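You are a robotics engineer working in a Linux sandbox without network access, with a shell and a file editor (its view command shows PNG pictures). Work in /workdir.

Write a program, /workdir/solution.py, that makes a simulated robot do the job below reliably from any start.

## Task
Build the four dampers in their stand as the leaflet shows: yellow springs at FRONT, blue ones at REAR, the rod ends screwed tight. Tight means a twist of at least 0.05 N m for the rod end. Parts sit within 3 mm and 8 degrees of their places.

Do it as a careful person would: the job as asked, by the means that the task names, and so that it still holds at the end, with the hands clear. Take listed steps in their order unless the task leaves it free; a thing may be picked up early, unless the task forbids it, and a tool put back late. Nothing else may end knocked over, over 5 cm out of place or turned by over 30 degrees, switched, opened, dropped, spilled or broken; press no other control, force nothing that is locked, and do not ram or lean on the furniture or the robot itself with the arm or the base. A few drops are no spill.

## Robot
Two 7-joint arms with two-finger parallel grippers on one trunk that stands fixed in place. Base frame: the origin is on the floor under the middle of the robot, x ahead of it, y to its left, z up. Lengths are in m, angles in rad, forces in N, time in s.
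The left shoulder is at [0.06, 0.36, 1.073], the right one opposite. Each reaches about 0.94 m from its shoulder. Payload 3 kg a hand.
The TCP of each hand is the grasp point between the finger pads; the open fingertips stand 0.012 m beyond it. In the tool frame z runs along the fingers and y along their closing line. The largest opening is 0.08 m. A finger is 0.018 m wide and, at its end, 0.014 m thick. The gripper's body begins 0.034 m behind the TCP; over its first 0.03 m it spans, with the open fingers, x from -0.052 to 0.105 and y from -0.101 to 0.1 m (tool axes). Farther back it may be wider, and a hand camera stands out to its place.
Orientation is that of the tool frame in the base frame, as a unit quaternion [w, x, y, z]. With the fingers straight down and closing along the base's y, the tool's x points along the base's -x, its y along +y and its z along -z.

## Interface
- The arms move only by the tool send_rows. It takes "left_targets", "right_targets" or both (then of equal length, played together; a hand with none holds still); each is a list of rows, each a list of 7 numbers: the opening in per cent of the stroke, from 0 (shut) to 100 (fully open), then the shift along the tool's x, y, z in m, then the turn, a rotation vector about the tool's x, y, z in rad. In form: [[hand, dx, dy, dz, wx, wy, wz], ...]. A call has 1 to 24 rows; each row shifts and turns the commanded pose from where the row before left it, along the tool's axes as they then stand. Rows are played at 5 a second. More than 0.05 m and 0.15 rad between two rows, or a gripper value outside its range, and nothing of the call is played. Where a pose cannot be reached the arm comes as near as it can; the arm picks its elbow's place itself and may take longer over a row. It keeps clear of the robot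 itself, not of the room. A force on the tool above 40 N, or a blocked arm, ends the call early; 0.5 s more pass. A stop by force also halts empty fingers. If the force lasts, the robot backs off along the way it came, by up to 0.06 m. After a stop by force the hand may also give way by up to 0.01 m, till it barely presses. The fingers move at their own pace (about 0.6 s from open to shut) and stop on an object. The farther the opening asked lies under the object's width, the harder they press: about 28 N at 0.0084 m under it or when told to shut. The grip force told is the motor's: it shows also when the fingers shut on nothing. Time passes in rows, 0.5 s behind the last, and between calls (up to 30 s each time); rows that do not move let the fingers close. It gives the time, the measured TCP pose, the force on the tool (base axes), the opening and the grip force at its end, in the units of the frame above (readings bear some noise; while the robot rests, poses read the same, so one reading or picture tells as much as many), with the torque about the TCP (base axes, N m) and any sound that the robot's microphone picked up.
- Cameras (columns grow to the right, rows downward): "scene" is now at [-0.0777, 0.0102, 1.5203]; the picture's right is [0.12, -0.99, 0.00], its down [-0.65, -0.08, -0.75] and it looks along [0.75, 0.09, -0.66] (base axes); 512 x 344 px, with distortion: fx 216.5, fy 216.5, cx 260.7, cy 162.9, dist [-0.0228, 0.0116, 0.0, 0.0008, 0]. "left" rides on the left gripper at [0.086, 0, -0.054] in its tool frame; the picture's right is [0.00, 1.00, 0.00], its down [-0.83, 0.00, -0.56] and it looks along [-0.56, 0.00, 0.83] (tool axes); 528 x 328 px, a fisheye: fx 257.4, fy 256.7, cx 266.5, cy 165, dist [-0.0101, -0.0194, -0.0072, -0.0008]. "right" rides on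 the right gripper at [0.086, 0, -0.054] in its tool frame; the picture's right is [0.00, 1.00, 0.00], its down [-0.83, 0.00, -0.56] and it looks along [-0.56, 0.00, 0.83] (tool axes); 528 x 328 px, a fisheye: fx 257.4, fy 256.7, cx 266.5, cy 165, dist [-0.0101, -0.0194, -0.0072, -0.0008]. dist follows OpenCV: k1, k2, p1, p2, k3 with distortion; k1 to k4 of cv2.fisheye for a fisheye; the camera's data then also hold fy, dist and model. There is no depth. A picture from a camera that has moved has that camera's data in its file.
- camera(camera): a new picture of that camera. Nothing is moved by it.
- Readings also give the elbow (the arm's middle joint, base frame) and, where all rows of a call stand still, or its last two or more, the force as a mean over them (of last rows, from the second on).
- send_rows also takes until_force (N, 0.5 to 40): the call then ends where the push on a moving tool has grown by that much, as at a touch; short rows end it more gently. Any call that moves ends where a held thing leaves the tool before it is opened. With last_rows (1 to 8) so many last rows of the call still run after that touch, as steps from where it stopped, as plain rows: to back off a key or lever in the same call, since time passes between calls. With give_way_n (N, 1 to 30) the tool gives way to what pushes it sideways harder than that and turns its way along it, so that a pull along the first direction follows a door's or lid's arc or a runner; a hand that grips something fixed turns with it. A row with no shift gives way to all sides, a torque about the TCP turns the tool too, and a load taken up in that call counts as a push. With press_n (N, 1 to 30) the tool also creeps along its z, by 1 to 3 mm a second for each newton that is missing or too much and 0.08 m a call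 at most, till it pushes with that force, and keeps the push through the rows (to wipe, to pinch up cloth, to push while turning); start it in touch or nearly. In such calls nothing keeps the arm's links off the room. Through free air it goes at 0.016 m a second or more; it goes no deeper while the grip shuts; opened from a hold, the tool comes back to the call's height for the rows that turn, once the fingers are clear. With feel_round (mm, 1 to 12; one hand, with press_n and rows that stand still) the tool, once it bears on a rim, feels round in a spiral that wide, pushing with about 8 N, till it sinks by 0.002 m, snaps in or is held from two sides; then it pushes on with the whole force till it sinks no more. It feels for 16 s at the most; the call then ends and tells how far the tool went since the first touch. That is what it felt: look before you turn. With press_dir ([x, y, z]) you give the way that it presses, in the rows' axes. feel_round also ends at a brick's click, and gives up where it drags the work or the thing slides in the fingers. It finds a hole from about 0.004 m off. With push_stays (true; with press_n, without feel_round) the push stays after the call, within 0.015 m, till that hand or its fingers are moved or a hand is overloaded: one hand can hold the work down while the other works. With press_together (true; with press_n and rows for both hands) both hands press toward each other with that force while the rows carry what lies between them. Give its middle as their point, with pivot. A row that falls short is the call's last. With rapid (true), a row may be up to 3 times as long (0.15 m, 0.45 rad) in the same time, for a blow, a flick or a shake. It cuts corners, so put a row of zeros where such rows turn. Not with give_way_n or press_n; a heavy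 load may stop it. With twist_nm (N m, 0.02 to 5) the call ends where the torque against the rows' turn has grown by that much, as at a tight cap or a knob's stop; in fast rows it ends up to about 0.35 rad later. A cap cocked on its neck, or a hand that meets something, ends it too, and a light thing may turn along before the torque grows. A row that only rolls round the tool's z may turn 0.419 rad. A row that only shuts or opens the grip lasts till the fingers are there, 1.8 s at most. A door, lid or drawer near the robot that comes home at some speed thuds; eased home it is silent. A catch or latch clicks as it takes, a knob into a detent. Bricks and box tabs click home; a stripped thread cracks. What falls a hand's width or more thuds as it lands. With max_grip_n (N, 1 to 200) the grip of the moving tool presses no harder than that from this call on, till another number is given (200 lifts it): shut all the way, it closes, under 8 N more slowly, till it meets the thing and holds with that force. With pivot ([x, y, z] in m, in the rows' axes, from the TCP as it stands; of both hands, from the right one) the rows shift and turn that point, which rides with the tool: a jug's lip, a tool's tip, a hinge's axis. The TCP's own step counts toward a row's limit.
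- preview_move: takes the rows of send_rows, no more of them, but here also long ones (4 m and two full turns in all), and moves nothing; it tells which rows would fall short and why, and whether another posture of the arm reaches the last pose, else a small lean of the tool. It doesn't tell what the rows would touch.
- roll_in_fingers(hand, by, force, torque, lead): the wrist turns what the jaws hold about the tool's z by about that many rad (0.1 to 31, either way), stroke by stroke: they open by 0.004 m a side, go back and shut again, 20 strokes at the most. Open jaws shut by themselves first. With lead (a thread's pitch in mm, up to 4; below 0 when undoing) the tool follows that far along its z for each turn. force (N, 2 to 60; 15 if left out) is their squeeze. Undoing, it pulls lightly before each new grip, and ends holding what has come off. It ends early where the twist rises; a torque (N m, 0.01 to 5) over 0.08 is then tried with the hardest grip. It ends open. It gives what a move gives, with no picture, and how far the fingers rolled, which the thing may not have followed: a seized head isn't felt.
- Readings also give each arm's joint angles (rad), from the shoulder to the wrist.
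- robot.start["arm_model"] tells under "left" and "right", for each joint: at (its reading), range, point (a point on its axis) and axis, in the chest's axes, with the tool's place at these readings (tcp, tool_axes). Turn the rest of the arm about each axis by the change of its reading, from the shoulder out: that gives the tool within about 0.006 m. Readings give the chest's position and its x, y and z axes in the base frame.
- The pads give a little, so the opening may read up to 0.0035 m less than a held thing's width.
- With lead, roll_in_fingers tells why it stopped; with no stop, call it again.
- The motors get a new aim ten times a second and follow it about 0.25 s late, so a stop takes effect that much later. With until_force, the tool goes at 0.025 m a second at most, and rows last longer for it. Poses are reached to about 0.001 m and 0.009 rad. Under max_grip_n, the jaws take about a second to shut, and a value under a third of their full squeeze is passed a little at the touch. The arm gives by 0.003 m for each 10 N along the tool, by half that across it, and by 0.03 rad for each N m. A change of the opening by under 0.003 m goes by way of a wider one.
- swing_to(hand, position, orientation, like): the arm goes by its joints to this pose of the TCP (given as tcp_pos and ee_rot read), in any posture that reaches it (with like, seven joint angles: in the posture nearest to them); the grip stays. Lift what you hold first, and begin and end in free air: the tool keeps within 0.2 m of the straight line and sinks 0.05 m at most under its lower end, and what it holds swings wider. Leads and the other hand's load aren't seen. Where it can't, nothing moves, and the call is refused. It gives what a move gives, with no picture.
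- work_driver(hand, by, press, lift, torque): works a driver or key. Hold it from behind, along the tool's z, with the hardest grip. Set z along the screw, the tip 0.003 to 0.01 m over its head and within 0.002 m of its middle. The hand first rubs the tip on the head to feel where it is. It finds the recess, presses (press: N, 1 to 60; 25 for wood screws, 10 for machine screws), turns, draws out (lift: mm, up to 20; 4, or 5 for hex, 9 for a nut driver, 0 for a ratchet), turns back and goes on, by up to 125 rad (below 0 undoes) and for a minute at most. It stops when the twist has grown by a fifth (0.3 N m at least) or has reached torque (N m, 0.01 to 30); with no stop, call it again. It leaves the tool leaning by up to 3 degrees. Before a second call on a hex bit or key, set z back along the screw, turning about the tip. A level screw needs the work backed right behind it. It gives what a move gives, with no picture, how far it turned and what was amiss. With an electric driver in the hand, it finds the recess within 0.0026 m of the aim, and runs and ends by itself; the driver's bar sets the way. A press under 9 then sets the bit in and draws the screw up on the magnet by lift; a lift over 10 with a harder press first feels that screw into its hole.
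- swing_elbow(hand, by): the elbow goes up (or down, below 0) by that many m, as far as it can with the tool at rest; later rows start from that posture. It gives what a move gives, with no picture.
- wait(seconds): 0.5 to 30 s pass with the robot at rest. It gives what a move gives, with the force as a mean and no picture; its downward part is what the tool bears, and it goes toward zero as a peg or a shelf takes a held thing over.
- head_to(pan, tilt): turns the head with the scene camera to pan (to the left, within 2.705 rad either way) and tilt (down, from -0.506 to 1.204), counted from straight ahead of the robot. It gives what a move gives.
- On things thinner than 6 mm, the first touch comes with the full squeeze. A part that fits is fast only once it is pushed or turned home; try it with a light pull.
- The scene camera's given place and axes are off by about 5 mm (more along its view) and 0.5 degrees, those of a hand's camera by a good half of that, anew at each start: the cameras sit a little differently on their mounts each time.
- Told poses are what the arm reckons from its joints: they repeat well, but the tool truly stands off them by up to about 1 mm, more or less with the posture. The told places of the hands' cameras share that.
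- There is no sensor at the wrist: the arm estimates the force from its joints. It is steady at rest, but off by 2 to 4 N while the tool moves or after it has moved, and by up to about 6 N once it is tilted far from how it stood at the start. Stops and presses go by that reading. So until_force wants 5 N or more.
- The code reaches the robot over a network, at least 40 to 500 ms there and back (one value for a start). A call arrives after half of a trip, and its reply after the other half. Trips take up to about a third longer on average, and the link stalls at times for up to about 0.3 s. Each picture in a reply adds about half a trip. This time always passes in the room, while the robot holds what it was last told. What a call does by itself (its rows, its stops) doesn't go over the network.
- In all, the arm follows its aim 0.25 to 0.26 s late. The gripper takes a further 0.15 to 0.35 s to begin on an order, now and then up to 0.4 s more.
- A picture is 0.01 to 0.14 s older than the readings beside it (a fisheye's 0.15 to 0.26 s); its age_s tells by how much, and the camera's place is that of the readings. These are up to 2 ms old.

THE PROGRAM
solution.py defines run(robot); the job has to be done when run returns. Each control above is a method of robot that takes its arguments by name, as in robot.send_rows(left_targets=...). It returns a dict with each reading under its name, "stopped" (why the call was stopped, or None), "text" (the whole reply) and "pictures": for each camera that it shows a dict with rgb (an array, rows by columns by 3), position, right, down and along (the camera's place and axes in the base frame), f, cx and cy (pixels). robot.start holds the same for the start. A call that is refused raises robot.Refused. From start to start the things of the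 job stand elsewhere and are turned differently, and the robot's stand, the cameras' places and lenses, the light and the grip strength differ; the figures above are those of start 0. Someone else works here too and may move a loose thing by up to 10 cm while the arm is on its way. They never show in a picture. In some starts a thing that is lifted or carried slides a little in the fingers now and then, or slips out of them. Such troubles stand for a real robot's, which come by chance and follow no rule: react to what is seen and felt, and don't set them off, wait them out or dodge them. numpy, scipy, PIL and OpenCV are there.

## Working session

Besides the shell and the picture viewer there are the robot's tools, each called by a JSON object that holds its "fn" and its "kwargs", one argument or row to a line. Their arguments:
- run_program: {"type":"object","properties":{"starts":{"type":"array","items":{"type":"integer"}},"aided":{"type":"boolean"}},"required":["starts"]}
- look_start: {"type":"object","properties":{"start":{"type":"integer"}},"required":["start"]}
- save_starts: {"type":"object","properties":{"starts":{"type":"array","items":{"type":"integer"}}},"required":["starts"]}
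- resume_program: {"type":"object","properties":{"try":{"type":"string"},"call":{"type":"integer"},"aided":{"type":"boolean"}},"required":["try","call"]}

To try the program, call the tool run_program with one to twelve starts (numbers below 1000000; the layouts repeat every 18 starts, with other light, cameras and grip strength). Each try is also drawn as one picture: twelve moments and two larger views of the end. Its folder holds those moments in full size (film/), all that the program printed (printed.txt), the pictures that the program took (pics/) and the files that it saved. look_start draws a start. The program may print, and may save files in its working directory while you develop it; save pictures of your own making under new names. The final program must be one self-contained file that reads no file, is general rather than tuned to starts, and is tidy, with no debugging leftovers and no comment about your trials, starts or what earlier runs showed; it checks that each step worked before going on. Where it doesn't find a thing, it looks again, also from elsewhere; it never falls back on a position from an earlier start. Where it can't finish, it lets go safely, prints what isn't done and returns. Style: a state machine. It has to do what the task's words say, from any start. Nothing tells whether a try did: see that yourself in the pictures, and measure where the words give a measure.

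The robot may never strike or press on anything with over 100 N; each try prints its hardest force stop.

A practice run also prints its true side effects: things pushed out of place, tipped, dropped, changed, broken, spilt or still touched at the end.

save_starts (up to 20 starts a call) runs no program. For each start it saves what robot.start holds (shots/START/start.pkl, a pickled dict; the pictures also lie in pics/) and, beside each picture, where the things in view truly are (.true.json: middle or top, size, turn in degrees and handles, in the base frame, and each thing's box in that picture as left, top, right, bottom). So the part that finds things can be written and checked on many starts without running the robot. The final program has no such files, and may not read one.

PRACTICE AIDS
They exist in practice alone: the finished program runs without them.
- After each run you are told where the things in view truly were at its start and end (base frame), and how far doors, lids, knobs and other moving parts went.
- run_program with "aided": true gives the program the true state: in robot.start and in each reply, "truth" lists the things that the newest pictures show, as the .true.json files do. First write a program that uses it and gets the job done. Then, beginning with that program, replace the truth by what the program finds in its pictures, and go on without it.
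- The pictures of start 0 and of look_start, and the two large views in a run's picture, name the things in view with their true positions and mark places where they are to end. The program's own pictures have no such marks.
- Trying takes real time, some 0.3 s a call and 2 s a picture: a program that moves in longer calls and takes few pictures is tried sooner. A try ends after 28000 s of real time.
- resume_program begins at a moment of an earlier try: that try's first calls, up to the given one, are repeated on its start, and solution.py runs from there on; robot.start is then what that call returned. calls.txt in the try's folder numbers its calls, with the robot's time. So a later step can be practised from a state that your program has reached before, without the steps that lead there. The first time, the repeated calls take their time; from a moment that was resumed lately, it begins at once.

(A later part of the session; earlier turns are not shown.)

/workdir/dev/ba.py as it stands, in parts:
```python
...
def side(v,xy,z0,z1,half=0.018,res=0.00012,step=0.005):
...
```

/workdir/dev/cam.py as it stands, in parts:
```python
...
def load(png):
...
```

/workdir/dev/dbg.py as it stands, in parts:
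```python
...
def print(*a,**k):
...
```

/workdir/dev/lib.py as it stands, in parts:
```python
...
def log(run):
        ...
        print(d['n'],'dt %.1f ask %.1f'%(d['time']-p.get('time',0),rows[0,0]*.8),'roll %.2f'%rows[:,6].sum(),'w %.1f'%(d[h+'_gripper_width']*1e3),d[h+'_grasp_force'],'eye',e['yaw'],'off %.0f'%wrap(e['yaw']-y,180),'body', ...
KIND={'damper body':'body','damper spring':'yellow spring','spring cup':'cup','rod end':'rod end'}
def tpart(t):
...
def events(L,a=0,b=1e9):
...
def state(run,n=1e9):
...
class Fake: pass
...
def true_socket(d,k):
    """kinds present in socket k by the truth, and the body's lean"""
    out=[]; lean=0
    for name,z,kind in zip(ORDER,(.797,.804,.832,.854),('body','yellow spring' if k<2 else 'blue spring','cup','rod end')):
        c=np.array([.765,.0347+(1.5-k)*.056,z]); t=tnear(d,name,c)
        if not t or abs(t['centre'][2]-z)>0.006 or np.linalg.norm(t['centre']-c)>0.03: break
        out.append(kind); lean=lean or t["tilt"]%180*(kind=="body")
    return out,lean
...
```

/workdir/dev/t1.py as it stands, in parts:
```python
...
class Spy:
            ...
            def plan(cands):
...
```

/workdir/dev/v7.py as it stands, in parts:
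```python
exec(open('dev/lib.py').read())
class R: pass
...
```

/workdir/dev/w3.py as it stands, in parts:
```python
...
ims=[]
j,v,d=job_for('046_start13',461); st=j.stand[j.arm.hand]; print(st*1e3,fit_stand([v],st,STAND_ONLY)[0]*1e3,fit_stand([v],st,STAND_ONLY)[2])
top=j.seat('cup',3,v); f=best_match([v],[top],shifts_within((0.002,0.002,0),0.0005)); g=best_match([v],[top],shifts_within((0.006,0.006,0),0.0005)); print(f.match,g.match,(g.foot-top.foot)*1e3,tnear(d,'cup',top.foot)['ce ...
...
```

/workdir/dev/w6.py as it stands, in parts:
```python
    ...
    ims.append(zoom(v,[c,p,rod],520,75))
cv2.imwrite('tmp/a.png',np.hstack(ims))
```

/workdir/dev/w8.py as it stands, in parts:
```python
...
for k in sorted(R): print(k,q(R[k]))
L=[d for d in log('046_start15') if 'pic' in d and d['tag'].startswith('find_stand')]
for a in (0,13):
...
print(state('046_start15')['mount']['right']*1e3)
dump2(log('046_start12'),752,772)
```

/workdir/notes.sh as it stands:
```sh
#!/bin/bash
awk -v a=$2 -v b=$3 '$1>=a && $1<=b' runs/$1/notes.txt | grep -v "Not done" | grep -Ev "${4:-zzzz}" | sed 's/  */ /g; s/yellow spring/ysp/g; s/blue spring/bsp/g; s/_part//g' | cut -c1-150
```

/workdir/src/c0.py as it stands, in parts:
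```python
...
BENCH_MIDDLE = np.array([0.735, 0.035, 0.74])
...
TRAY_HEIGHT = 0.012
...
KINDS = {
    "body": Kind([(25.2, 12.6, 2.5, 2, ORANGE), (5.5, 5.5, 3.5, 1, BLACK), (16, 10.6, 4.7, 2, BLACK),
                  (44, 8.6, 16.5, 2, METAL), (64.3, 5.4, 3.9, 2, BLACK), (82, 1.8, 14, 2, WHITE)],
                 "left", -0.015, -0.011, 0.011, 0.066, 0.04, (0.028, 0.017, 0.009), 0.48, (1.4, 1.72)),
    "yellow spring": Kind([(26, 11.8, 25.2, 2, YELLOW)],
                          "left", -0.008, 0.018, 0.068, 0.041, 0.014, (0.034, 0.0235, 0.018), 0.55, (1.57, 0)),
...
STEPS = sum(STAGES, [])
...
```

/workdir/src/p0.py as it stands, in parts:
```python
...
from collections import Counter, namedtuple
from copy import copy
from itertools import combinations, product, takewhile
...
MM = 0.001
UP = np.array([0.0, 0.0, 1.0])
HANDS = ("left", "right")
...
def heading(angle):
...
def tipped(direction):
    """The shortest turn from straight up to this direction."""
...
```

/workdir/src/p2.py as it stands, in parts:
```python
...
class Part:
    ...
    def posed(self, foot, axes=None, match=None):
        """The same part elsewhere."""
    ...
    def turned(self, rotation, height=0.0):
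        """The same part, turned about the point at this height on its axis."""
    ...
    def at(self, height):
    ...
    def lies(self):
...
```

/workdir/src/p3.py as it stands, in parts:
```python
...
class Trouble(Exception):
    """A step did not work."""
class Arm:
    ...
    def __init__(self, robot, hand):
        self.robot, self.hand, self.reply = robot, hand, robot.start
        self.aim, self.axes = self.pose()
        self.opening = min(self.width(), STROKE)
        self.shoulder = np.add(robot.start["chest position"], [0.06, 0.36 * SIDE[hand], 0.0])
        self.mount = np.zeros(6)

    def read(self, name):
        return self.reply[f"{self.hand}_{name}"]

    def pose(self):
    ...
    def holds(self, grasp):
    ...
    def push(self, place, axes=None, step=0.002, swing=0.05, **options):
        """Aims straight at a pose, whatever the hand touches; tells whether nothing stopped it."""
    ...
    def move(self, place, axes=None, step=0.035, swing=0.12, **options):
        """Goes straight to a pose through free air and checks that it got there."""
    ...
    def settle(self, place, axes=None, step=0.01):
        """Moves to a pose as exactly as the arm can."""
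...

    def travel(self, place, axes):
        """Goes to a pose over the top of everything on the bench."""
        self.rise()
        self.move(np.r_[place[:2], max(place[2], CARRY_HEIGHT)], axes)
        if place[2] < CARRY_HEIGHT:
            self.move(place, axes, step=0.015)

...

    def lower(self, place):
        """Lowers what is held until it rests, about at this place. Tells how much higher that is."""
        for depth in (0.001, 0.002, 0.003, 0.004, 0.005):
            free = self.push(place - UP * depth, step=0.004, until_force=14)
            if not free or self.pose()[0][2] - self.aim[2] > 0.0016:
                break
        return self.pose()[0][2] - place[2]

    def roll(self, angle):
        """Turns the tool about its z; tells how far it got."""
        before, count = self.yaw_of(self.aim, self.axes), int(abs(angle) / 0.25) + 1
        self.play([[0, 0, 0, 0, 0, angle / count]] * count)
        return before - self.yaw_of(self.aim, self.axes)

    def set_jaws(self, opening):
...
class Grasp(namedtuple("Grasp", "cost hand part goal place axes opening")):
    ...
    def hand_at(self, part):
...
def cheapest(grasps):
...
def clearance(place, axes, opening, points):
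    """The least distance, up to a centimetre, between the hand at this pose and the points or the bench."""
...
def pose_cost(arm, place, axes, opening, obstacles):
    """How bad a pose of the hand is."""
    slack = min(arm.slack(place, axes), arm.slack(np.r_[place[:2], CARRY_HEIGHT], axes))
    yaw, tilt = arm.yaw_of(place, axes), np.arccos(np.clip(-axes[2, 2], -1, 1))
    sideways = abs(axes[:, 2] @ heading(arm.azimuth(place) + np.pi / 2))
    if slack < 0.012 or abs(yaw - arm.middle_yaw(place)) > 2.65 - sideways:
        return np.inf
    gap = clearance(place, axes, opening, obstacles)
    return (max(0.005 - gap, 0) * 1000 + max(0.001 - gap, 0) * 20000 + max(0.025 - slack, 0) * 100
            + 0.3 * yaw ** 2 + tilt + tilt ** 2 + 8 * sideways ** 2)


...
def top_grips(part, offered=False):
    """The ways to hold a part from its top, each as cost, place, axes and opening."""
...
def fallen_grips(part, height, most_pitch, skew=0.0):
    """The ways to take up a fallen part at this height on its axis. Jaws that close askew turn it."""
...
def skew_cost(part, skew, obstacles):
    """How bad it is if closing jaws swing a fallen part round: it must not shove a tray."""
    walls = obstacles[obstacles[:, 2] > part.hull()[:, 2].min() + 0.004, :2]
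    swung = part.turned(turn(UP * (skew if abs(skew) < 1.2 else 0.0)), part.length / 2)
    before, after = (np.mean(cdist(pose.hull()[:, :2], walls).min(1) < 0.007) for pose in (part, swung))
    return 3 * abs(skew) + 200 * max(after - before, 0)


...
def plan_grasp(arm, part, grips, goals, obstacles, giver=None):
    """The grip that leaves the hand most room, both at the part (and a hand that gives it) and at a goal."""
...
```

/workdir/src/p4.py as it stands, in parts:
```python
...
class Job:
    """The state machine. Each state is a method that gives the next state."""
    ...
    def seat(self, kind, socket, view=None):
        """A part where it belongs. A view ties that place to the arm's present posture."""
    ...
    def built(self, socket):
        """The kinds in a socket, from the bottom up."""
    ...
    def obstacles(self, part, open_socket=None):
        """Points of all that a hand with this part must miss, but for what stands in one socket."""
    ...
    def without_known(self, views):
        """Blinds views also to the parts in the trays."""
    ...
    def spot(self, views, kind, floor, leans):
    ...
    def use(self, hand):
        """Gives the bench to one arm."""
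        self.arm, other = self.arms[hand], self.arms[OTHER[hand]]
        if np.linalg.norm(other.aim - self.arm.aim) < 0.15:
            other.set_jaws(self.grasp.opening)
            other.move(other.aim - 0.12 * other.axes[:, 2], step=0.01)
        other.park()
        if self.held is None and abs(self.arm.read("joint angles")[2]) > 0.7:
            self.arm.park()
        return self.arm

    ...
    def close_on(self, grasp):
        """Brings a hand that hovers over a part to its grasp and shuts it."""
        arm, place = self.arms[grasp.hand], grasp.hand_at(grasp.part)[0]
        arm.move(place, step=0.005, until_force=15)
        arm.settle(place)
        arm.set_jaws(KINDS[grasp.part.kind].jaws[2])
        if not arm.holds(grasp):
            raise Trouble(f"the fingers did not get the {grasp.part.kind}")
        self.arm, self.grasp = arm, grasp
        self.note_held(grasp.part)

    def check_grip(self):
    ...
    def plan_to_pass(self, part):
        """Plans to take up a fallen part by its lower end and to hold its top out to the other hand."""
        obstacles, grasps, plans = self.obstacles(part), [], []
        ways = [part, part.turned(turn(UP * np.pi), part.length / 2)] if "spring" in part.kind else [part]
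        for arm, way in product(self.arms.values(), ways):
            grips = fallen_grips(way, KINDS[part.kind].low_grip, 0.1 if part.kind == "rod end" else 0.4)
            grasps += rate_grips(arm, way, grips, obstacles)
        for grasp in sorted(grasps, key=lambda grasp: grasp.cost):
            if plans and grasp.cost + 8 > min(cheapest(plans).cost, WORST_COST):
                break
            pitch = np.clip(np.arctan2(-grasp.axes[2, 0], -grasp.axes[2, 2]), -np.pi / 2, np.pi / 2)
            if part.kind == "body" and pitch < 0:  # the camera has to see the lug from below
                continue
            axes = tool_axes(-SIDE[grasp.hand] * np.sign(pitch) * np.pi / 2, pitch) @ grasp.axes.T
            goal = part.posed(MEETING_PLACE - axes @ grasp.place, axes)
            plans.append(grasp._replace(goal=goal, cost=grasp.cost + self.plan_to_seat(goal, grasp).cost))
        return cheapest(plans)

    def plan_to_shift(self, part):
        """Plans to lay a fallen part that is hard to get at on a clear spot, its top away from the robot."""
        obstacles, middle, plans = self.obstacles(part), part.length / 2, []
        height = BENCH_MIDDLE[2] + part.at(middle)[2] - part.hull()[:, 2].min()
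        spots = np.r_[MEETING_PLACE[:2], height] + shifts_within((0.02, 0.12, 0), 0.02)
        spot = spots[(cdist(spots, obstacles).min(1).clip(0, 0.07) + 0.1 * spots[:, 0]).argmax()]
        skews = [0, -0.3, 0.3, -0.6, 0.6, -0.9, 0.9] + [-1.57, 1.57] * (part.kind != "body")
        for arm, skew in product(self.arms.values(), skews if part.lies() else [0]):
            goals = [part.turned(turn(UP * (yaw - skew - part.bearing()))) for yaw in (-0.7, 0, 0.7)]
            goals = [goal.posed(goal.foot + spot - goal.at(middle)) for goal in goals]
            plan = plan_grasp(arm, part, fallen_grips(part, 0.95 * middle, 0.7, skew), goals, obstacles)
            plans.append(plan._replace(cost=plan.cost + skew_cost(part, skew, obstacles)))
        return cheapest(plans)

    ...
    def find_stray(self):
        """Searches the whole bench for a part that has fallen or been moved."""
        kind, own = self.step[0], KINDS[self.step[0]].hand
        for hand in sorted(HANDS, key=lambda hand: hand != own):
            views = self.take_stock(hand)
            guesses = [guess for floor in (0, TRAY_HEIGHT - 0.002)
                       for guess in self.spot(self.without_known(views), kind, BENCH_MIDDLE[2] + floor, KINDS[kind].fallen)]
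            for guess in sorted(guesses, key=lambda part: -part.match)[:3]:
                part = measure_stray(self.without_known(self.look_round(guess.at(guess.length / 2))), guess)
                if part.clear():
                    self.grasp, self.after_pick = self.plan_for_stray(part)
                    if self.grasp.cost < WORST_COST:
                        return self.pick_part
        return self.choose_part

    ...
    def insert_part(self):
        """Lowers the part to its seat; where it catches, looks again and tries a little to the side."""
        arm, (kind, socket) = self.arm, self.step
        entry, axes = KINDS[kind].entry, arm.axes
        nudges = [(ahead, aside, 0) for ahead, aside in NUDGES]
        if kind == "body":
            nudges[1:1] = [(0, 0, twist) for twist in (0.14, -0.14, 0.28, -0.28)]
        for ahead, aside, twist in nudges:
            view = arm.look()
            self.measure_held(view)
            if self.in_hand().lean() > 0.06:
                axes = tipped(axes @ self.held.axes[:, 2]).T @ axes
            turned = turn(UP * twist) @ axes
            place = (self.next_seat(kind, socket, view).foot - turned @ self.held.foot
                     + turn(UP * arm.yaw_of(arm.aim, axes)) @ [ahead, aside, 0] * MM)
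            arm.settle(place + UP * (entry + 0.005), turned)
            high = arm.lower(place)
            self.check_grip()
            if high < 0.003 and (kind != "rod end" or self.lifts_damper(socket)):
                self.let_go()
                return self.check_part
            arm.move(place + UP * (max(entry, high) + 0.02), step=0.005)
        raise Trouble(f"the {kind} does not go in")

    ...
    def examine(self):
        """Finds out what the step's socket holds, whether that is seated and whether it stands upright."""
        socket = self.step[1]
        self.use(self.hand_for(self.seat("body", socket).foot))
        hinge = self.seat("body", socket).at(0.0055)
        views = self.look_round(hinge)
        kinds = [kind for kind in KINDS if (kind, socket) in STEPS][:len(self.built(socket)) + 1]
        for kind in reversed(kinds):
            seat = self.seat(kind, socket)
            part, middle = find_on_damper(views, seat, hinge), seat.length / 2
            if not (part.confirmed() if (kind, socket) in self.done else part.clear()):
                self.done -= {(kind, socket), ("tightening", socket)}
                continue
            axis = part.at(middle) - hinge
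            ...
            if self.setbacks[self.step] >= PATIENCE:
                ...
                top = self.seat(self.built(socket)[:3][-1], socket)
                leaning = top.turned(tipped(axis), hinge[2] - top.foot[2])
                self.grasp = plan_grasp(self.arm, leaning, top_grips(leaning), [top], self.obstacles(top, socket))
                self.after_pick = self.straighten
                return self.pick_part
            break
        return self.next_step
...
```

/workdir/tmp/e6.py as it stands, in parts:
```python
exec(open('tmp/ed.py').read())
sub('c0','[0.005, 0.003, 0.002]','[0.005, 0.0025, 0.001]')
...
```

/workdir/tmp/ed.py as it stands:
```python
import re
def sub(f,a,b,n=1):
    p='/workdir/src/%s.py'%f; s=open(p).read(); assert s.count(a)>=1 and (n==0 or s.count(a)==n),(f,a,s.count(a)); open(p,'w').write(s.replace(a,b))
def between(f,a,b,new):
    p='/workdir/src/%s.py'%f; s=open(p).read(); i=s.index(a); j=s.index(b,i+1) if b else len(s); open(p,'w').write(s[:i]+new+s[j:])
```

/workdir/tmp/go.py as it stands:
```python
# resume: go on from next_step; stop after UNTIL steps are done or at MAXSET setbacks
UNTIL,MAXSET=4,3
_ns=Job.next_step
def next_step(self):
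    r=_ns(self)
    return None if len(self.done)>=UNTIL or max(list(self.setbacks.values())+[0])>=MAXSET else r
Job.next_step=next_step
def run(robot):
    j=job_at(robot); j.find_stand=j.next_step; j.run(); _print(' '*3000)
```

```bash
cd /workdir && cat > tmp/lay.py <<'E'
exec(open('dev/lib.py').read())
ims=[]
for r in ['046_start12','046_start13','046_start14','046_start15','047_start16','047_start17','047_start19','047_start20','047_start21']:
    s=state(r); im=np.full((260,560,3),255,np.uint8)
    def P(p): return (int(280-(p[1]-0.035)*520),int(250-(p[0]-0.5)*520))
    for k,f,a in s['pegs']:
        cv2.circle(im,P(f),6,{'body':(0,120,255),'yellow spring':(0,200,200),'blue spring':(255,0,0),'cup':(150,150,150),'rod end':(0,0,0)}[k],-1)
    cv2.rectangle(im,P((.7235,.159)),P((.8065,-.09)),(0,0,0)); cv2.line(im,P((.535,.55)),P((.535,-.5)),(0,0,255)); cv2.line(im,P((.9,.25)),P((.9,-.18)),(0,150,0))
    cv2.putText(im,r,(2,12),0,0.45,(0,0,0)); ims.append(im)
cv2.imwrite('tmp/a.png',np.vstack([np.hstack(ims[i:i+3]) for i in (0,3,6)]))
E
python3 tmp/lay.py; cat dev/drop.py dev/go.py dev/v7.py
```

```text
# forced slips for practice of the recovery: the jaws open at a random moment of a carry
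DROPS=dict(%DROPS%); NST=%NST%
del STAGES[NST:]; del STEPS[4*NST:]
_rng=None
_carry=Job.carry_part
def carry_part(self):
    global _rng
    if _rng is None: _rng=np.random.default_rng(int(abs(self.stand['left'][0])*1e9)%100000)
    k=self.step[0].split()[-1]; a=self.arm
    left=sum(s[0].endswith(k) and s not in self.done for s in STEPS)
    if not (DROPS.get(k) and a.aim[2]<0.9 and (left<=DROPS[k] or _rng.random()<0.4)): return _carry(self)
    DROPS[k]-=1; T=[_rng.uniform(1.5,8.5)]; play=a.play
    def slip(rows,**o):
        n=int((T[0]-0.5)*5); T[0]-=len(rows)/5+0.7
        if n>=len(rows) or T[0]>100: return play(rows,**o)
        T[0]=1e9; n=max(n,0); rows=list(rows[:n+5]); w=a.width()+0.008
        tg=[[100*(a.opening if i<n else w)/STROKE,*np.round(r,4).tolist()] for i,r in enumerate(rows)]
        for i in range(0,len(tg),24): a.reply=self.robot.send_rows(**{a.hand+'_targets':tg[i:i+24]})
        a.aim,a.axes=a.pose(); a.opening=w; a.set_jaws(w)
        raise Trouble('DROPPED at %s'%np.round(a.aim*1e3))
    a.play=slip; self.robot.tag='carry_part %s %s'%self.step
    try: r=_carry(self); DROPS[k]+=1; return r
    finally: del a.play
Job.carry_part=carry_part
PATIENCE=6
# resume: go on from next_step; stop after UNTIL steps are done or at MAXSET setbacks
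UNTIL,MAXSET=%UNTIL%,%MAXSET%
_ns=Job.next_step
def next_step(self):
    r=_ns(self)
    return None if len(self.done)>=UNTIL or max(list(self.setbacks.values())+[0])>=MAXSET else r
Job.next_step=next_step
def run(robot):
    j=job_at(robot); j.find_stand=j.%STATE%; j.run(); _print(' '*3000)
exec(open('dev/lib.py').read())
class R: pass
for n in range(18):
    r=R(); r.start=pickle.load(open('shots/%d/start.pkl'%n,'rb')); j=Job(r); j.stand={h:np.array([.765,.0347,.76,0]) for h in HANDS}
    T={}
    for f in glob.glob('shots/%d/pics/*.true.json'%n):
        q=json.load(open(f))
        for t in (q if isinstance(q,list) else q['things']): T[tuple(t['centre'])]=t
    P=[tpart(t) for t in T.values()]; S=[p for p in P if 'spring' in p.kind]
    for p in np.random.default_rng(n).permutation(len(S))[:2]: S[p].kind='blue spring'
    j.stock=P; j.pegs=list(P); o=[]; t0=time.time()
    for st in STEPS[:16]:
        j.step=st; G=[j.plan_to_seat(p) for p in j.stock if p.kind==st[0]]
        if not G: o.append('-'); j.done.add(st); continue
        g=min(G,key=lambda g:g.cost); j.stock.remove(g.part); j.done.add(st)
        o.append('%s%.0f/%d'%(j.hand_for(g.part.foot)[0],g.cost,round(10*np.arccos(-g.axes[2,2])) if g.goal else -1))
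    print(n,*o,'%.0fs'%(time.time()-t0))
```

View /workdir/tmp/a.png

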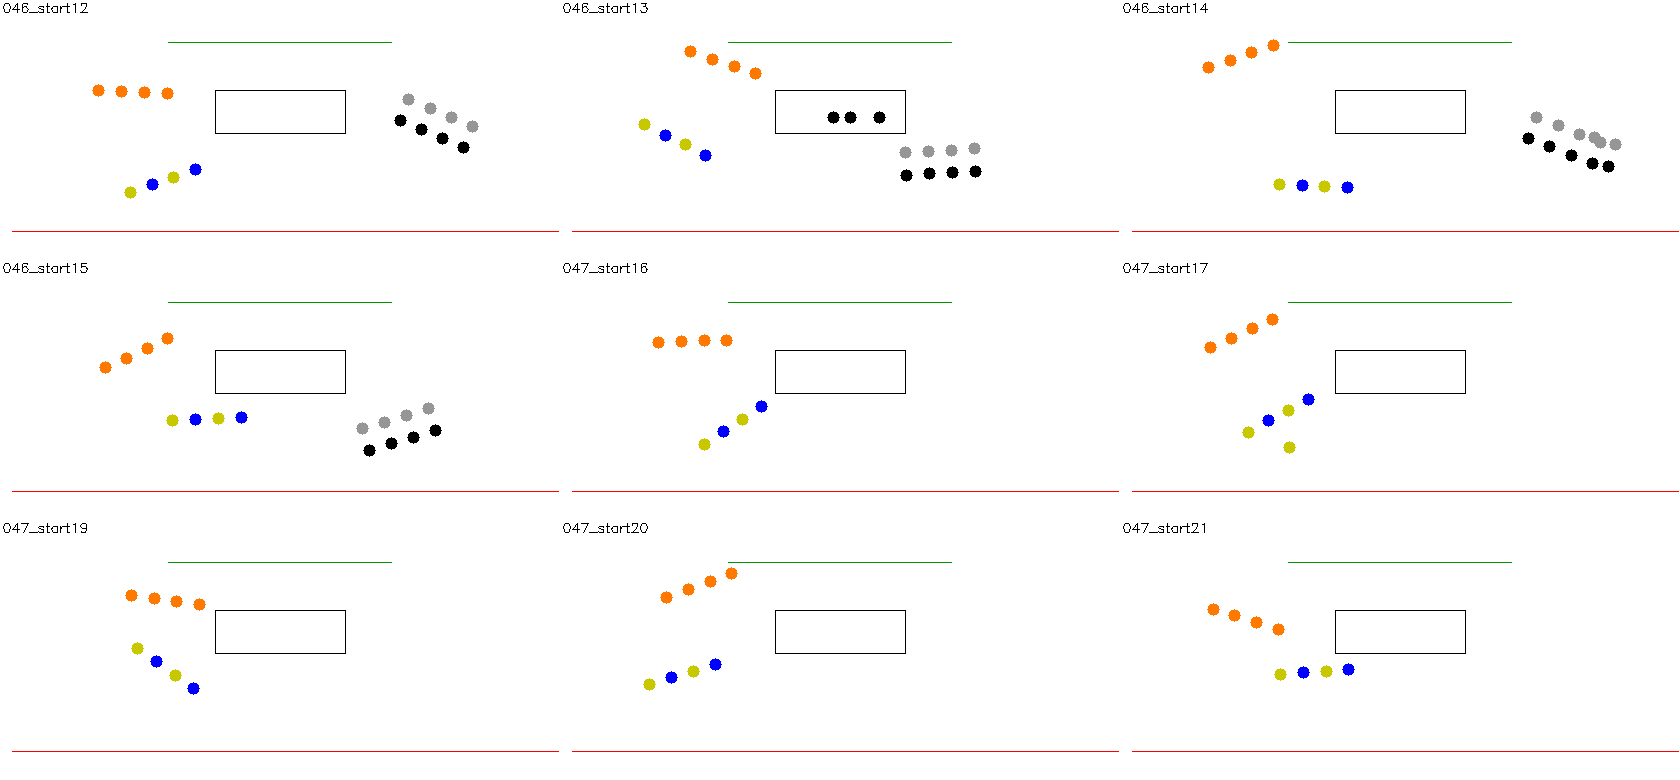

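```bash
cd /workdir && ./notes.sh 047_start17 375 460 "xxx" | cut -c1-200 | head -40; python3 dev/w1.py 047_start17,384,390,body | cut -c1-200; cat dev/w2.py; python3 dev/w2.py 047_start17,379,381,383,386
```

```text
375 PRINT carry: DROPPED at [766. 119. 917.]
383 examine ysp 0 find_on_damper fit ysp m 0.96 [773.8 110.5 780.8] yaw 89 lean 25 err [1 0 0] y-9 t25
386 pick ysp 0 pick fit ysp m 0.70 [773.6 108.3 775.9] yaw 87 lean 24 err [ 1 -1 -5] y-9 t25
388 PRINT pick: the left hand did not get to [0.8 0.1 0.8]
396 examine ysp 0 find_on_damper fit ysp m 0.91 [771.8 110.6 781.8] yaw 87 lean 28 err [0 0 1] y-9 t25
399 pick ysp 0 pick fit ysp m 0.66 [773.8 108.5 776. ] yaw 88 lean 24 err [ 1 -1 -5] y-9 t25
401 PRINT pick: the left hand did not get to [0.8 0.1 0.8]
409 examine ysp 0 find_on_damper fit ysp m 0.97 [772.5 110.7 781.7] yaw 87 lean 27 err [1 1 0] y-9 t25
412 pick ysp 0 pick fit ysp m 0.67 [773.5 108.4 776. ] yaw 88 lean 24 err [ 1 -1 -5] y-9 t25
414 PRINT pick: the left hand did not get to [0.8 0.1 0.8]
422 examine ysp 0 find_on_damper fit ysp m 0.97 [773.8 110.1 781.7] yaw 89 lean 25 err [1 0 1] y-9 t25
425 pick ysp 0 pick fit ysp m 0.66 [773.7 108.2 775.9] yaw 88 lean 24 err [ 1 -1 -5] y-9 t25
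427 PRINT pick: the left hand did not get to [0.8 0.1 0.8]
435 examine ysp 0 find_on_damper fit ysp m 0.96 [773.1 110.3 781.5] yaw 87 lean 26 err [1 0 1] y-9 t25
438 pick ysp 0 pick fit ysp m 0.64 [773.4 108.3 775.9] yaw 88 lean 24 err [ 0 -1 -5] y-9 t25
440 PRINT pick: the left hand did not get to [0.8 0.1 0.8]
448 examine ysp 0 find_on_damper fit ysp m 0.97 [772.4 111.1 782.2] yaw 86 lean 27 err [0 1 1] y-9 t25
451 pick bsp 3 pick fit bsp m 1.00 [671.6 287.6 752.9] yaw 118 lean 0 err [1 1 0] y-62 t0
455 pick bsp 3 GRASP carry left [671.6 287.6 752.9] cost 0.5 open 34 -1/11 -19/11 [766.1 -49.3 778. ] w 22.9
460 insert bsp 3 find_in_fingers fit bsp m 0.80 [765.3 -49. 875.9] yaw 100 lean 0 err [0 0 0] y-80 t0
460 insert bsp 3 held [ 8.8 0.3 42.1] lean 0.2 err [0 0 0] y-80 t0
== 047_start17
384 t 744.6 pick_part 19 ask 34.0 w 34.0 0.0 [796.  88. 930.] -67/5 (array([778., 105., 799.]), -95.0, 25)  
385 t 746.7 pick_part 7 ask 34.0 w 34.0 0.0 [795.  88. 850.] -67/5 (array([778., 105., 799.]), -95.0, 25)  
387 t 747.9 pick_part 2 ask 34.0 w 34.0 0.1 [794.  87. 840.] -67/5 (array([778., 105., 799.]), -95.0, 25)  
388 t 749.7 pick_part 7 ask 34.0 w 34.0 0.3 [792.  92. 837.] -67/6 (array([778., 105., 799.]), -95.0, 25) STOP 
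389 t 751.9 recover 8 ask 34.0 w 34.0 0.0 [792.  92. 837.] -67/6 (array([778., 105., 799.]), -95.0, 25)  
390 t 754.4 recover 9 ask 34.0 w 34.0 0.1 [792.  92. 929.] -67/6 (array([778., 105., 799.]), -95.0, 25)  
exec(open('dev/lib.py').read())
ims=[]
for a in sys.argv[1:]:
    r,*ns=a.split(','); L=[d for d in log(r) if 'pic' in d]
    for n in ns:
        d=[d for d in L if d['n']<=int(n)][-1]; im=np.asarray(d['pic']['rgb'])[...,::-1].copy()
        cv2.putText(im,'%s %d %s m%.0f'%(r,d['n'],d['tag'],im.mean()),(4,14),0,0.5,(0,255,255)); ims.append(im)
while len(ims)%3: ims.append(ims[0]*0)
cv2.imwrite('tmp/a.png',np.vstack([np.hstack(ims[i:i+3]) for i in range(0,len(ims),3)]))
```

View /workdir/tmp/a.png

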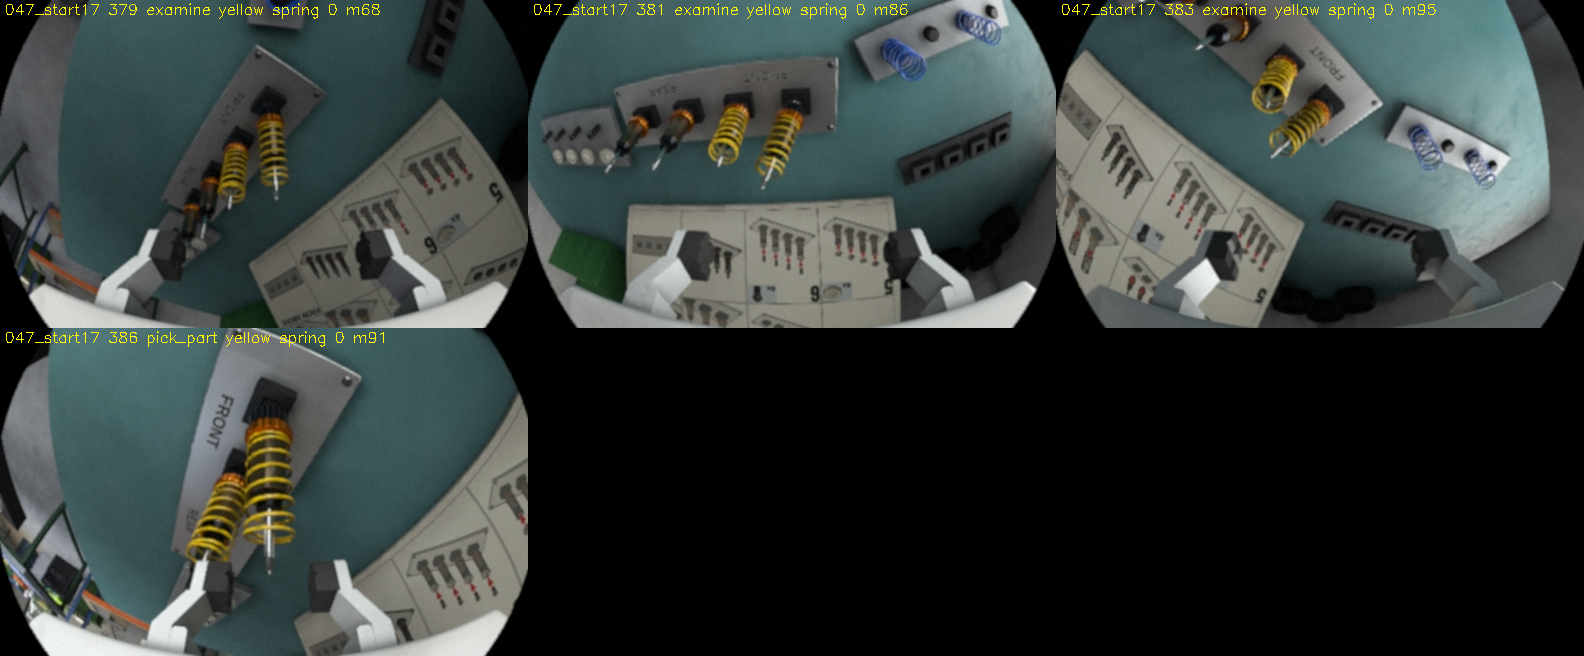

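```bash
cd /workdir && cat > tmp/t.py <<'E'
exec(open('dev/lib.py').read())
L=log('047_start17')
for d in L:
    if d['n'] in (384,385,387,388,400,401,414,427):
        R=Rotation.from_quat(np.roll(d['left_ee_rot'],-1)).as_matrix()
        print(d['n'],d['stopped'],d['left_contact_force'],d['left_joint angles'],R[:,2],np.array(d['left_tcp_pos'])*1e3, R@np.array(d['kw']['left_targets'])[:,1:4].sum(0)*1e3)
        if d['n'] in (387,388): print([(t['name'][-5:],np.array(t['centre'])*1e3,t['tilt']) for t in d['truth'] if abs(t['centre'][1]-.09)<.05])
E
python3 tmp/t.py
```

```text
384 None [0.1, 0.3, 0.1] [0.175, 1.075, 0.307, 0.771, -0.086, 1.375, -0.826] [-0.11 -0.16 -0.98] [795.6  87.7 929.9] [  1.5  -37.05   5.82]
385 None [0.2, 1.1, 0.0] [0.175, 1.161, 0.295, 0.822, -0.093, 1.241, -0.84] [-0.11 -0.15 -0.98] [795.2  87.9 849.5] [ -0.06   0.44 -80.14]
387 None [-1.3, 1.5, 0.9] [0.175, 1.164, 0.295, 0.841, -0.093, 1.218, -0.84] [-0.11 -0.15 -0.98] [793.5  86.8 839.9] [ -1.88  -0.37 -10.12]
[('pring', array([780., 102., 804.]), 25), ('pring', array([766.,  63., 804.]), 0), (' body', array([765.,  62., 797.]), 0), (' body', array([778., 105., 799.]), 25)]
388 stopped in row 6 (left hand): the force on the tool changed by as much as was asked; the commanded pose now lies on the row's line, as far along as the tool got [0.0, 0.1, 2.1] [0.157, 1.14, 0.3, 0.897, -0.086, 1.182, -0.848] [-0.11 -0.17 -0.98] [792.   91.6 837.1] [ -7.4    7.71 -23.76]
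[('pring', array([780., 102., 804.]), 25), ('pring', array([766.,  63., 804.]), 1), (' body', array([765.,  63., 798.]), 1), (' body', array([778., 105., 799.]), 25)]
400 None [-0.6, -0.2, 0.9] [0.171, 1.136, 0.286, 0.895, -0.084, 1.178, -0.846] [-0.1  -0.16 -0.98] [792.7  87.6 839.8] [ -1.25  -0.15 -10.54]
401 stopped in row 5 (left hand): the force on the tool changed by as much as was asked; the commanded pose now lies on the row's line, as far along as the tool got [0.2, 1.6, 3.5] [0.162, 1.119, 0.288, 0.935, -0.08, 1.148, -0.85] [-0.09 -0.16 -0.98] [791.6  89.7 837.6] [ -6.99   7.85 -23.83]
414 stopped in row 5 (left hand): the force on the tool changed by as much as was asked; the commanded pose now lies on the row's line, as far along as the tool got [-0.6, 1.0, 2.4] [0.159, 1.129, 0.286, 0.918, -0.063, 1.164, -0.864] [-0.11 -0.18 -0.98] [792.2  92.9 836.8] [ -7.3    7.5  -23.85]
427 stopped in row 5 (left hand): the force on the tool changed by as much as was asked; the commanded pose now lies on the row's line, as far along as the tool got [1.1, 1.6, 4.0] [0.173, 1.134, 0.272, 0.902, -0.061, 1.173, -0.853] [-0.1  -0.16 -0.98] [791.9  89.8 837. ] [ -7.38   7.66 -24.36]
```

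```bash
cd /workdir && cat > dev/v9.py <<'E'
exec(open('dev/lib.py').read())
r=Fake(); r.start=pickle.load(open('shots/0/start.pkl','rb')); j=Job(r); j.stand={h:np.array([.765,.0347,.76,0]) for h in HANDS}
for nst in (1,2,4):
  j.done=set(STEPS[:4*nst])
  for socket in range(4):
    o=[]
    for ang in np.arange(0,360,45):
        hinge=j.seat('body',socket).at(0.0055); axis=UP+np.tan(np.radians(22))*heading(np.radians(ang)); c=[]
        for h in HANDS:
            top=j.seat(j.built(socket)[:3][-1],socket); le=top.turned(tipped(axis),hinge[2]-top.foot[2])
            c.append(plan_grasp(j.arms[h],le,top_grips(le),[top],j.obstacles(top,socket)).cost)
        o.append('%3.0f/%-3.0f'%tuple(c))
    print(nst,socket,*o)
E
python3 dev/v9.py; cat > tmp/t.py <<'E'
exec(open('dev/lib.py').read())
for r in sorted(glob.glob('/workdir/runs/04[0-6]*'))+sorted(glob.glob('/workdir/runs/03*')):
    if os.path.exists(r+'/log.pkl'):
        L=log(r); print(r[-12:]); events(L)
E
python3 tmp/t.py | cut -c1-150 | grep -B1 lean | grep -v '^--' | head -70
```

```text
1 0   1/inf   1/inf   1/inf   1/3     1/3     2/3     2/inf   2/inf
1 1   1/inf   2/inf   2/3     1/2     1/2     2/2     2/83    4/46 
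1 2   3/3     3/183   3/2     1/2     1/1     2/1     2/3     7/4  
1 3 inf/1     8/2     7/2     1/2     2/1     2/1     3/1   inf/1  
2 0   1/inf   1/inf   1/inf   1/3     1/3     2/7     2/inf   3/inf
2 1   1/inf   2/inf   3/3     1/2     1/2     2/3     2/98    4/16 
2 2   2/2     3/inf   4/2     1/2     1/1     2/1     2/5   157/4  
2 3 inf/1     6/5    41/2     2/2     2/1     2/1     3/1   inf/1  
4 0   1/inf   1/inf   1/inf   1/3     1/4     2/7     4/inf   7/inf
4 1   2/inf   3/inf  10/132   1/2     1/2     2/4     4/inf  67/130
4 2   6/116   6/inf  61/4     1/2     1/1     2/2     5/72  inf/7  
4 3 inf/1    31/66  inf/4     2/2     2/1     2/1     5/1   inf/1  
/043_start10
265 insert_part body 0 socket 0 lean [768. 117. 807.] 5 [768.7 117.9 826.3] -71/11
/045_start11
589 insert_part body 0 socket 0 lean [767. 120. 808.] 4 [768.8 120.3 829.4] -7/28
/046_start12
747 tighten tightening 3 socket 3 lean [757. -49. 799.] 11 [765.  -48.6 869.4] 173/0
/046_start14
159 insert_part body 1 socket 1 lean [768.  63. 808.] 5 [769.2  62.1 827.2] -73/17
321 insert_part body 0 socket 0 lean [766. 120. 808.] 4 [766.9 119.6 826.2] -78/17
/046_start15
242 insert_part yellow spring 1 socket 1 lean [762.  63. 798.] 4 [763.4  63.7 904.2] 0/-11
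s/030_start3
200 screw 1 socket 1 lean [762.  61. 798.] 4 [765.2  62.7 871.3] 17/0
201 screw 1 socket 1 ok [765.  63. 798.] 1 [765.  63. 871.] -33/0
316 screw 1 socket 1 lean [770.  50. 799.] 18 [765.8  62.2 863.3] -64/0
s/034_start3
366 insert_part rod end 3 socket 3 lean [756. -49. 799.] 11 [764.5 -49.9 864.4] 0/0
s/034_start7
415 insert_part rod end 3 socket 3 lean [764. -52. 798.] 4 [764.6 -48.2 863. ] 0/0
416 check_part rod end 3 socket 3 ok [765. -49. 797.] 0 [764.4 -48.3 895.2] 0/0
2227 tighten tightening 0 socket 0 lean [768. 115. 798.] 6 [764.7 119.2 868.2] -51/0
s/037_start1
468 run_down tightening 3 socket 3 lean [771. -48. 799.] 8 [765.3 -49.5 871.6] 25/0
488 straighten tightening 3 socket 3 ok [765. -49. 799.] 0 [764.6 -48.5 843.7] 0/0
565 run_down tightening 3 socket 3 lean [773. -47. 799.] 11 [763.6 -49.9 870. ] 165/0
601 straighten tightening 3 socket 3 ok [765. -49. 798.] 0 [765.1 -49.4 843.3] 0/5
1258 run_down tightening 3 socket 3 lean [762. -49. 798.] 4 [764.7 -48.8 868.1] 165/0
s/037_start2
465 insert_part body 2 socket 2 lean [765.   6. 812.] 4 [766.8   6.  830.3] 0/22
```

```bash
cd /workdir && ./notes.sh 047_start21 140 165 "xxx" | cut -c1-200 | head; python3 dev/w1.py 047_start21,148,160,body | cut -c1-200; python3 dev/w2.py 047_start21,143,145,151
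```

```text
147 find_stray body 0 measure_stray fit body m 0.59 [756.4 229.4 756.8] yaw -114 lean 95 err [-1 1 1] y-22 t94
147 find_stray body 0 GRASP lay_aside left [756.4 229.4 756.8] cost 26.6 open 61 14/-11 -139/-11 [ 651.4 -132.8 754.4] w 80.1
150 pick body 0 pick fit body m 0.49 [757.5 229.9 756.8] yaw -113 lean 95 err [1 1 1] y-22 t94
154 pick body 0 GRASP lay_aside left [757.5 229.9 756.8] cost 26.6 open 61 15/-11 -139/-11 [ 651.4 -132.8 754.4] w 16.5
160 lay_aside body 0 high 1.9
== 047_start21
148 t 290.6 pick_part 8 ask 61.0 w 60.9 0.1 [738. 188. 930.] 14/-11 (array([738., 185., 751.]), -22.0, 94)  
149 t 293.5 pick_part 10 ask 61.0 w 60.9 0.0 [738. 188. 804.] 14/-11 (array([738., 185., 751.]), -22.0, 94)  
151 t 295.4 pick_part 2 ask 61.0 w 60.9 0.0 [740. 188. 793.] 15/-11 (array([738., 185., 751.]), -22.0, 94)  
152 t 297.7 pick_part 7 ask 61.0 w 60.9 0.0 [739. 188. 764.] 15/-11 (array([738., 185., 751.]), -22.0, 94)  
153 t 299.0 pick_part 2 ask 61.0 w 60.9 0.1 [739. 188. 765.] 15/-11 (array([738., 185., 751.]), -22.0, 94)  
154 t 302.1 pick_part 8 ask 9.0 w 16.5 27.1 [739. 188. 764.] 15/-11 (array([735., 187., 751.]), -72.0, 97)  
155 t 305.9 lay_aside 15 ask 9.0 w 16.5 26.9 [739. 188. 930.] 15/-11 (array([735., 187., 916.]), -72.0, 97)  
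156 t 311.7 lay_aside 24 ask 9.0 w 16.5 27.9 [650. -88. 930.] -139/-11 (array([654., -85., 917.]), 133.0, 97)  
157 t 317.4 lay_aside 24 ask 9.0 w 16.5 27.6 [650. -88. 813.] -140/-11 (array([654., -85., 799.]), 133.0, 97)  
158 t 319.8 lay_aside 8 ask 9.0 w 16.5 27.1 [649. -88. 778.] -140/-11 (array([653., -86., 764.]), 133.0, 97)  
159 t 321.1 lay_aside 2 ask 9.0 w 16.5 27.7 [650. -87. 778.] -140/-11 (array([654., -85., 765.]), 133.0, 97)  
160 t 323.1 lay_aside 6 ask 9.0 w 16.5 27.8 [651. -88. 764.] -140/-11 (array([655., -85., 750.]), 133.0, 97)  
```

View /workdir/tmp/a.png

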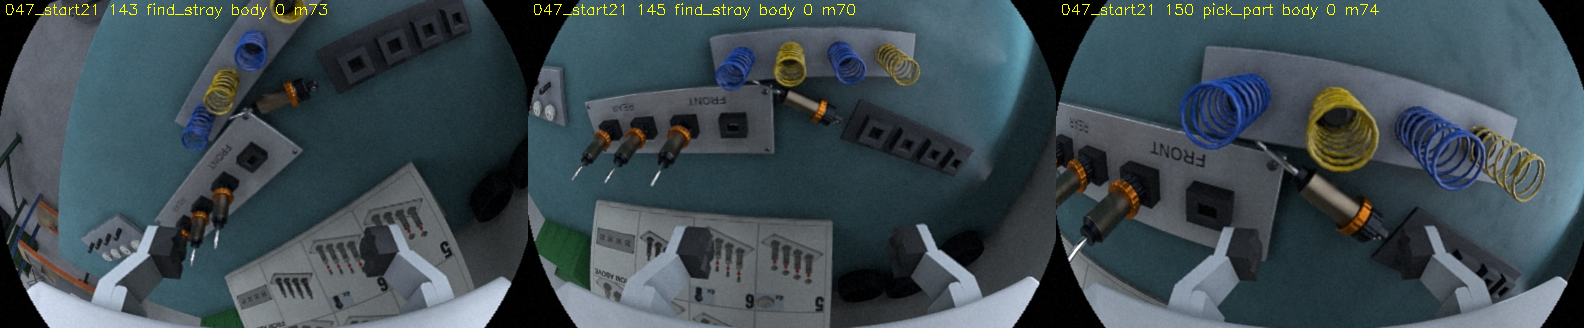

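```bash
cd /workdir && cat > tmp/e.py <<'E'
exec(open('tmp/ed.py').read())
sub('p3','''        self.mount = np.zeros(6)

    def read''','''        self.mount = np.zeros(6)
        self.misses = []  # the poses at which a grasp has failed

    def read''')
sub('p3','''    def travel(self, place, axes):''','''    def raise_elbow(self):
        """Keeps the forearm away from the room's side."""
        with suppress(self.robot.Refused):
            self.reply = self.robot.swing_elbow(hand=self.hand, by=0.2)

    def travel(self, place, axes):''')
sub('p0','from copy import copy','from contextlib import suppress\nfrom copy import copy')
between('p3','    def lower(self, place):','    def roll(self','''    def lower(self, place, feel_from=0.0):
        """Lowers what is held until it rests, about at this place. Tells how much higher that is."""
        for height in np.r_[np.arange(feel_from, 0, -0.0015), np.arange(-1, -6, -1) * MM]:
            free = self.push(place + UP * height, step=0.004, until_force=14)
            if not free or self.pose()[0][2] - self.aim[2] > (0.002 if height > 0 else 0.0016):
                break
        return self.pose()[0][2] - place[2]

''')
sub('p3','''    gap = clearance(place, axes, opening, obstacles)
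    return (max(0.005 - gap, 0) * 1000 + max(0.001 - gap, 0) * 20000 + max(0.025 - slack, 0) * 100
            + 0.3 * yaw ** 2 + tilt + tilt ** 2 + 8 * sideways ** 2)''','''    gap = clearance(place, axes, opening, obstacles)
    misses = sum(np.linalg.norm(place - spot) < 0.006 and np.linalg.norm(axes - way) < 0.4 for spot, way in arm.misses)
    return (max(0.005 - gap, 0) * 1000 + max(0.001 - gap, 0) * 20000 + max(0.025 - slack, 0) * 100
            + 0.3 * yaw ** 2 + tilt + tilt ** 2 + 8 * sideways ** 2 + 8 * misses ** 2)''')
sub('p3','200 * max(after - before, 0)','500 * max(after - before, 0)')
sub('p4','''        arm.move(place, step=0.005, until_force=15)
        arm.settle(place)
        arm.set_jaws(KINDS[grasp.part.kind].jaws[2])
        if not arm.holds(grasp):
            raise Trouble(f"the fingers did not get the {grasp.part.kind}")
''','''        arm.misses.append(grasp.hand_at(grasp.part))
        arm.move(place, step=0.005, until_force=15)
        arm.settle(place)
        arm.set_jaws(KINDS[grasp.part.kind].jaws[2])
        if not arm.holds(grasp):
            raise Trouble(f"the fingers did not get the {grasp.part.kind}")
        arm.misses.pop()
''')
sub('p4','''            other.move(other.aim - 0.12 * other.axes[:, 2], step=0.01)
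''','''            other.move(other.aim - 0.04 * other.axes[:, 2], step=0.01)
            other.raise_elbow()
            other.move(other.aim - 0.08 * other.axes[:, 2], step=0.02)
''')
sub('p4','''            if part.kind == "body" and pitch < 0:  # the camera has to see the lug from below
''','''            if part.kind == "body" and grasp.axes[2, 0] > -0.975:  # the camera has to see the lug slantwise from below
''')
sub('p4','''            high = arm.lower(place)
            self.check_grip()''','''            high = arm.lower(place, entry * (kind == "body"))
            self.check_grip()''')
sub('p4','''                leaning = top.turned(tipped(axis), hinge[2] - top.foot[2])
                self.grasp = plan_grasp(self.arm, leaning, top_grips(leaning), [top], self.obstacles(top, socket))
''','''                leaning = top.turned(tipped(axis), hinge[2] - top.foot[2])
                leaning = leaning.posed(leaning.at(np.clip(high, 0, 0.005)))
                self.grasp = cheapest(plan_grasp(arm, leaning, top_grips(leaning), [top], self.obstacles(top, socket))
                                      for arm in self.arms.values())
''')
sub('p4','''        for arm, skew in product(self.arms.values(), skews if part.lies() else [0]):
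''','''        ways = [(0.95, skew) for skew in skews] + [(0.36, 0), (1.15, 0)] if part.lies() else [(0.95, 0)]
        for arm, (share, skew) in product(self.arms.values(), ways):
''')
sub('p4','''fallen_grips(part, 0.95 * middle, 0.7, skew), goals, obstacles)
            plans.append(plan._replace(cost=plan.cost + skew_cost(part, skew, obstacles)))''','''fallen_grips(part, share * middle, 0.7, skew), goals, obstacles)
            plans.append(plan._replace(cost=plan.cost + 4 * abs(share - 1) + skew_cost(part, skew, obstacles)))''')
sub('p4','''            guesses = [guess for floor in (0, TRAY_HEIGHT - 0.002)
                       for guess in self.spot(self.without_known(views), kind, BENCH_MIDDLE[2] + floor, KINDS[kind].fallen)]
''','''            guesses = [guess for floor in BENCH_MIDDLE[2] + np.array([0, TRAY_HEIGHT - 0.002])
                       for guess in self.spot(self.without_known(views), kind, floor, KINDS[kind].fallen)]
''')
E
python3 tmp/e.py; sed -n '/def lower/,/def roll/p' src/p3.py; cat dev/mkres.py; cat dev/v8.py
```

```text
    def lower(self, place, feel_from=0.0):
        """Lowers what is held until it rests, about at this place. Tells how much higher that is."""
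        for height in np.r_[np.arange(feel_from, 0, -0.0015), np.arange(-1, -6, -1) * MM]:
            free = self.push(place + UP * height, step=0.004, until_force=14)
            if not free or self.pose()[0][2] - self.aim[2] > (0.002 if height > 0 else 0.0016):
                break
        return self.pose()[0][2] - place[2]

    def roll(self, angle):
# usage: mkres.py run call -> writes tmp/res.py with the Job state at that call
import sys,pickle,glob,numpy as np
run,n=sys.argv[1],int(sys.argv[2]); S=[]
with open('/workdir/runs/%s/states.pkl'%run,'rb') as f:
    while True:
        try: S.append(pickle.load(f))
        except EOFError: break
s=[s for s in S if s['n']<=n][-1]
if 'done' not in s: s.update(done={(k,i) for i,b in enumerate(s['built']) for k in b},step=s['todo'][0],pegs=[],stock=[])
if len(s['pegs']) and not isinstance(s['pegs'][0],tuple):
    P=s['pegs']; Q=[]
    for p in P:
        d=sorted((q-p for q in P),key=np.linalg.norm)[1]; d/=np.linalg.norm(d); Q.append(('cup',p,np.array([d,[-d[1],d[0],0],[0,0,1]]).T))
    s['pegs']=Q
f=lambda D:'{'+','.join('%r:np.array(%r)'%(k,np.array(v).tolist()) for k,v in D.items())+'}'
open('/workdir/tmp/res.py','w').write('''
def job_at(robot):
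    ROB[:]=[Spy(robot)]; ROB[0].n=%d; j=Job(ROB[0]); j.stand=%s; j.done=%r; j.step=%r
    j.pegs=[Part(k,np.array(f),np.array(a)) for k,f,a in %r]; j.stock=[Part(k,np.array(f),np.array(a)) for k,f,a in %r]
    for h,m in %s.items(): j.arms[h].mount=m
    return j
def tn(r,name,p): return min([t for t in r['truth'] if name in t['name']],key=lambda t:np.linalg.norm(np.array(t['centre'])-p),default=None)
def tr(a,tag='',names=('body','end')):
    p=a.pose()[0]
    _print(a.robot.n,tag,'w %%.1f'%%(a.width()*1e3),a.read('grasp_force'),np.round(p*1e3,1),'lag %%.1f'%%((p-a.aim)[2]*1e3),'Fz',a.read('contact_force')[2],*[t and '%%s y%%d t%%d'%%(np.round(np.array(t['centre'])*1e3).astype(int).tolist(),t['yaw'],t['tilt']) for t in [tn(a.reply,n,p) for n in names]],'STOP' if a.reply['stopped'] else '')
def run(robot): job_at(robot).run()
'''%(n,f(s['stand']),s['done'],s['step'],[(k,p.tolist(),a.tolist()) for k,p,a in s['pegs']],[(k,p.tolist(),a.tolist()) for k,p,a in s['stock']],f(s['mount'])))
exec(open('dev/lib.py').read())
class R: pass
rng=np.random.default_rng(int(sys.argv[1]))
def setup(n,kind):
    r=R(); r.start=pickle.load(open('shots/%d/start.pkl'%n,'rb')); j=Job(r); j.stand={h:np.array([.765,.0347,.76,0]) for h in HANDS}
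    T={}
    for f in glob.glob('shots/%d/pics/*.true.json'%n):
        q=json.load(open(f))
        for t in (q if isinstance(q,list) else q['things']): T[tuple(t['centre'])]=t
    P=[tpart(t) for t in T.values()]; j.pegs=list(P)
    k=['body','yellow spring','cup','rod end'].index(kind); j.done=set(STEPS[:4*k+4]); j.step=(kind,int(rng.integers(2 if k==1 else 4))); j.done.discard(j.step)
    j.stock=[p for p in P if ['body','yellow spring','cup','rod end'].index(p.kind)>k]; return j
for kind in sys.argv[2].split(','):
  o=[]
  for it in range(int(sys.argv[3])):
    j=setup(rng.integers(18),kind)
    while 1:
        p=resting_poses(kind,.74,[rng.choice([l for l in KINDS[kind].fallen if l])])[0]; p=p.turned(turn(UP*rng.uniform(0,7)),0.0)
        if kind=='body': p=p.spins(20)[rng.integers(20)]
        p.foot[:2]+=[rng.uniform(.6,.88),.035+SIDE[KINDS[kind].hand]*rng.uniform(-.15,.38)]-p.at(p.length/2)[:2]
        if cdist(p.hull()[:,:2],j.obstacles(p)[:,:2]).min()>0.009: break
    t0=time.time(); a=j.plan_to_pass(p); t1=time.time(); b=j.plan_to_shift(p)
    o.append('(%d,%d b%d l%d) %s%.0f/%.0f %.0f+%.0fs'%(*p.at(p.length/2)[:2]*1e3,np.degrees(p.bearing()),np.degrees(p.lean()),a.hand[0],a.cost,b.cost,t1-t0,time.time()-t1))
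  print(kind,*o,sep=' | ')
```

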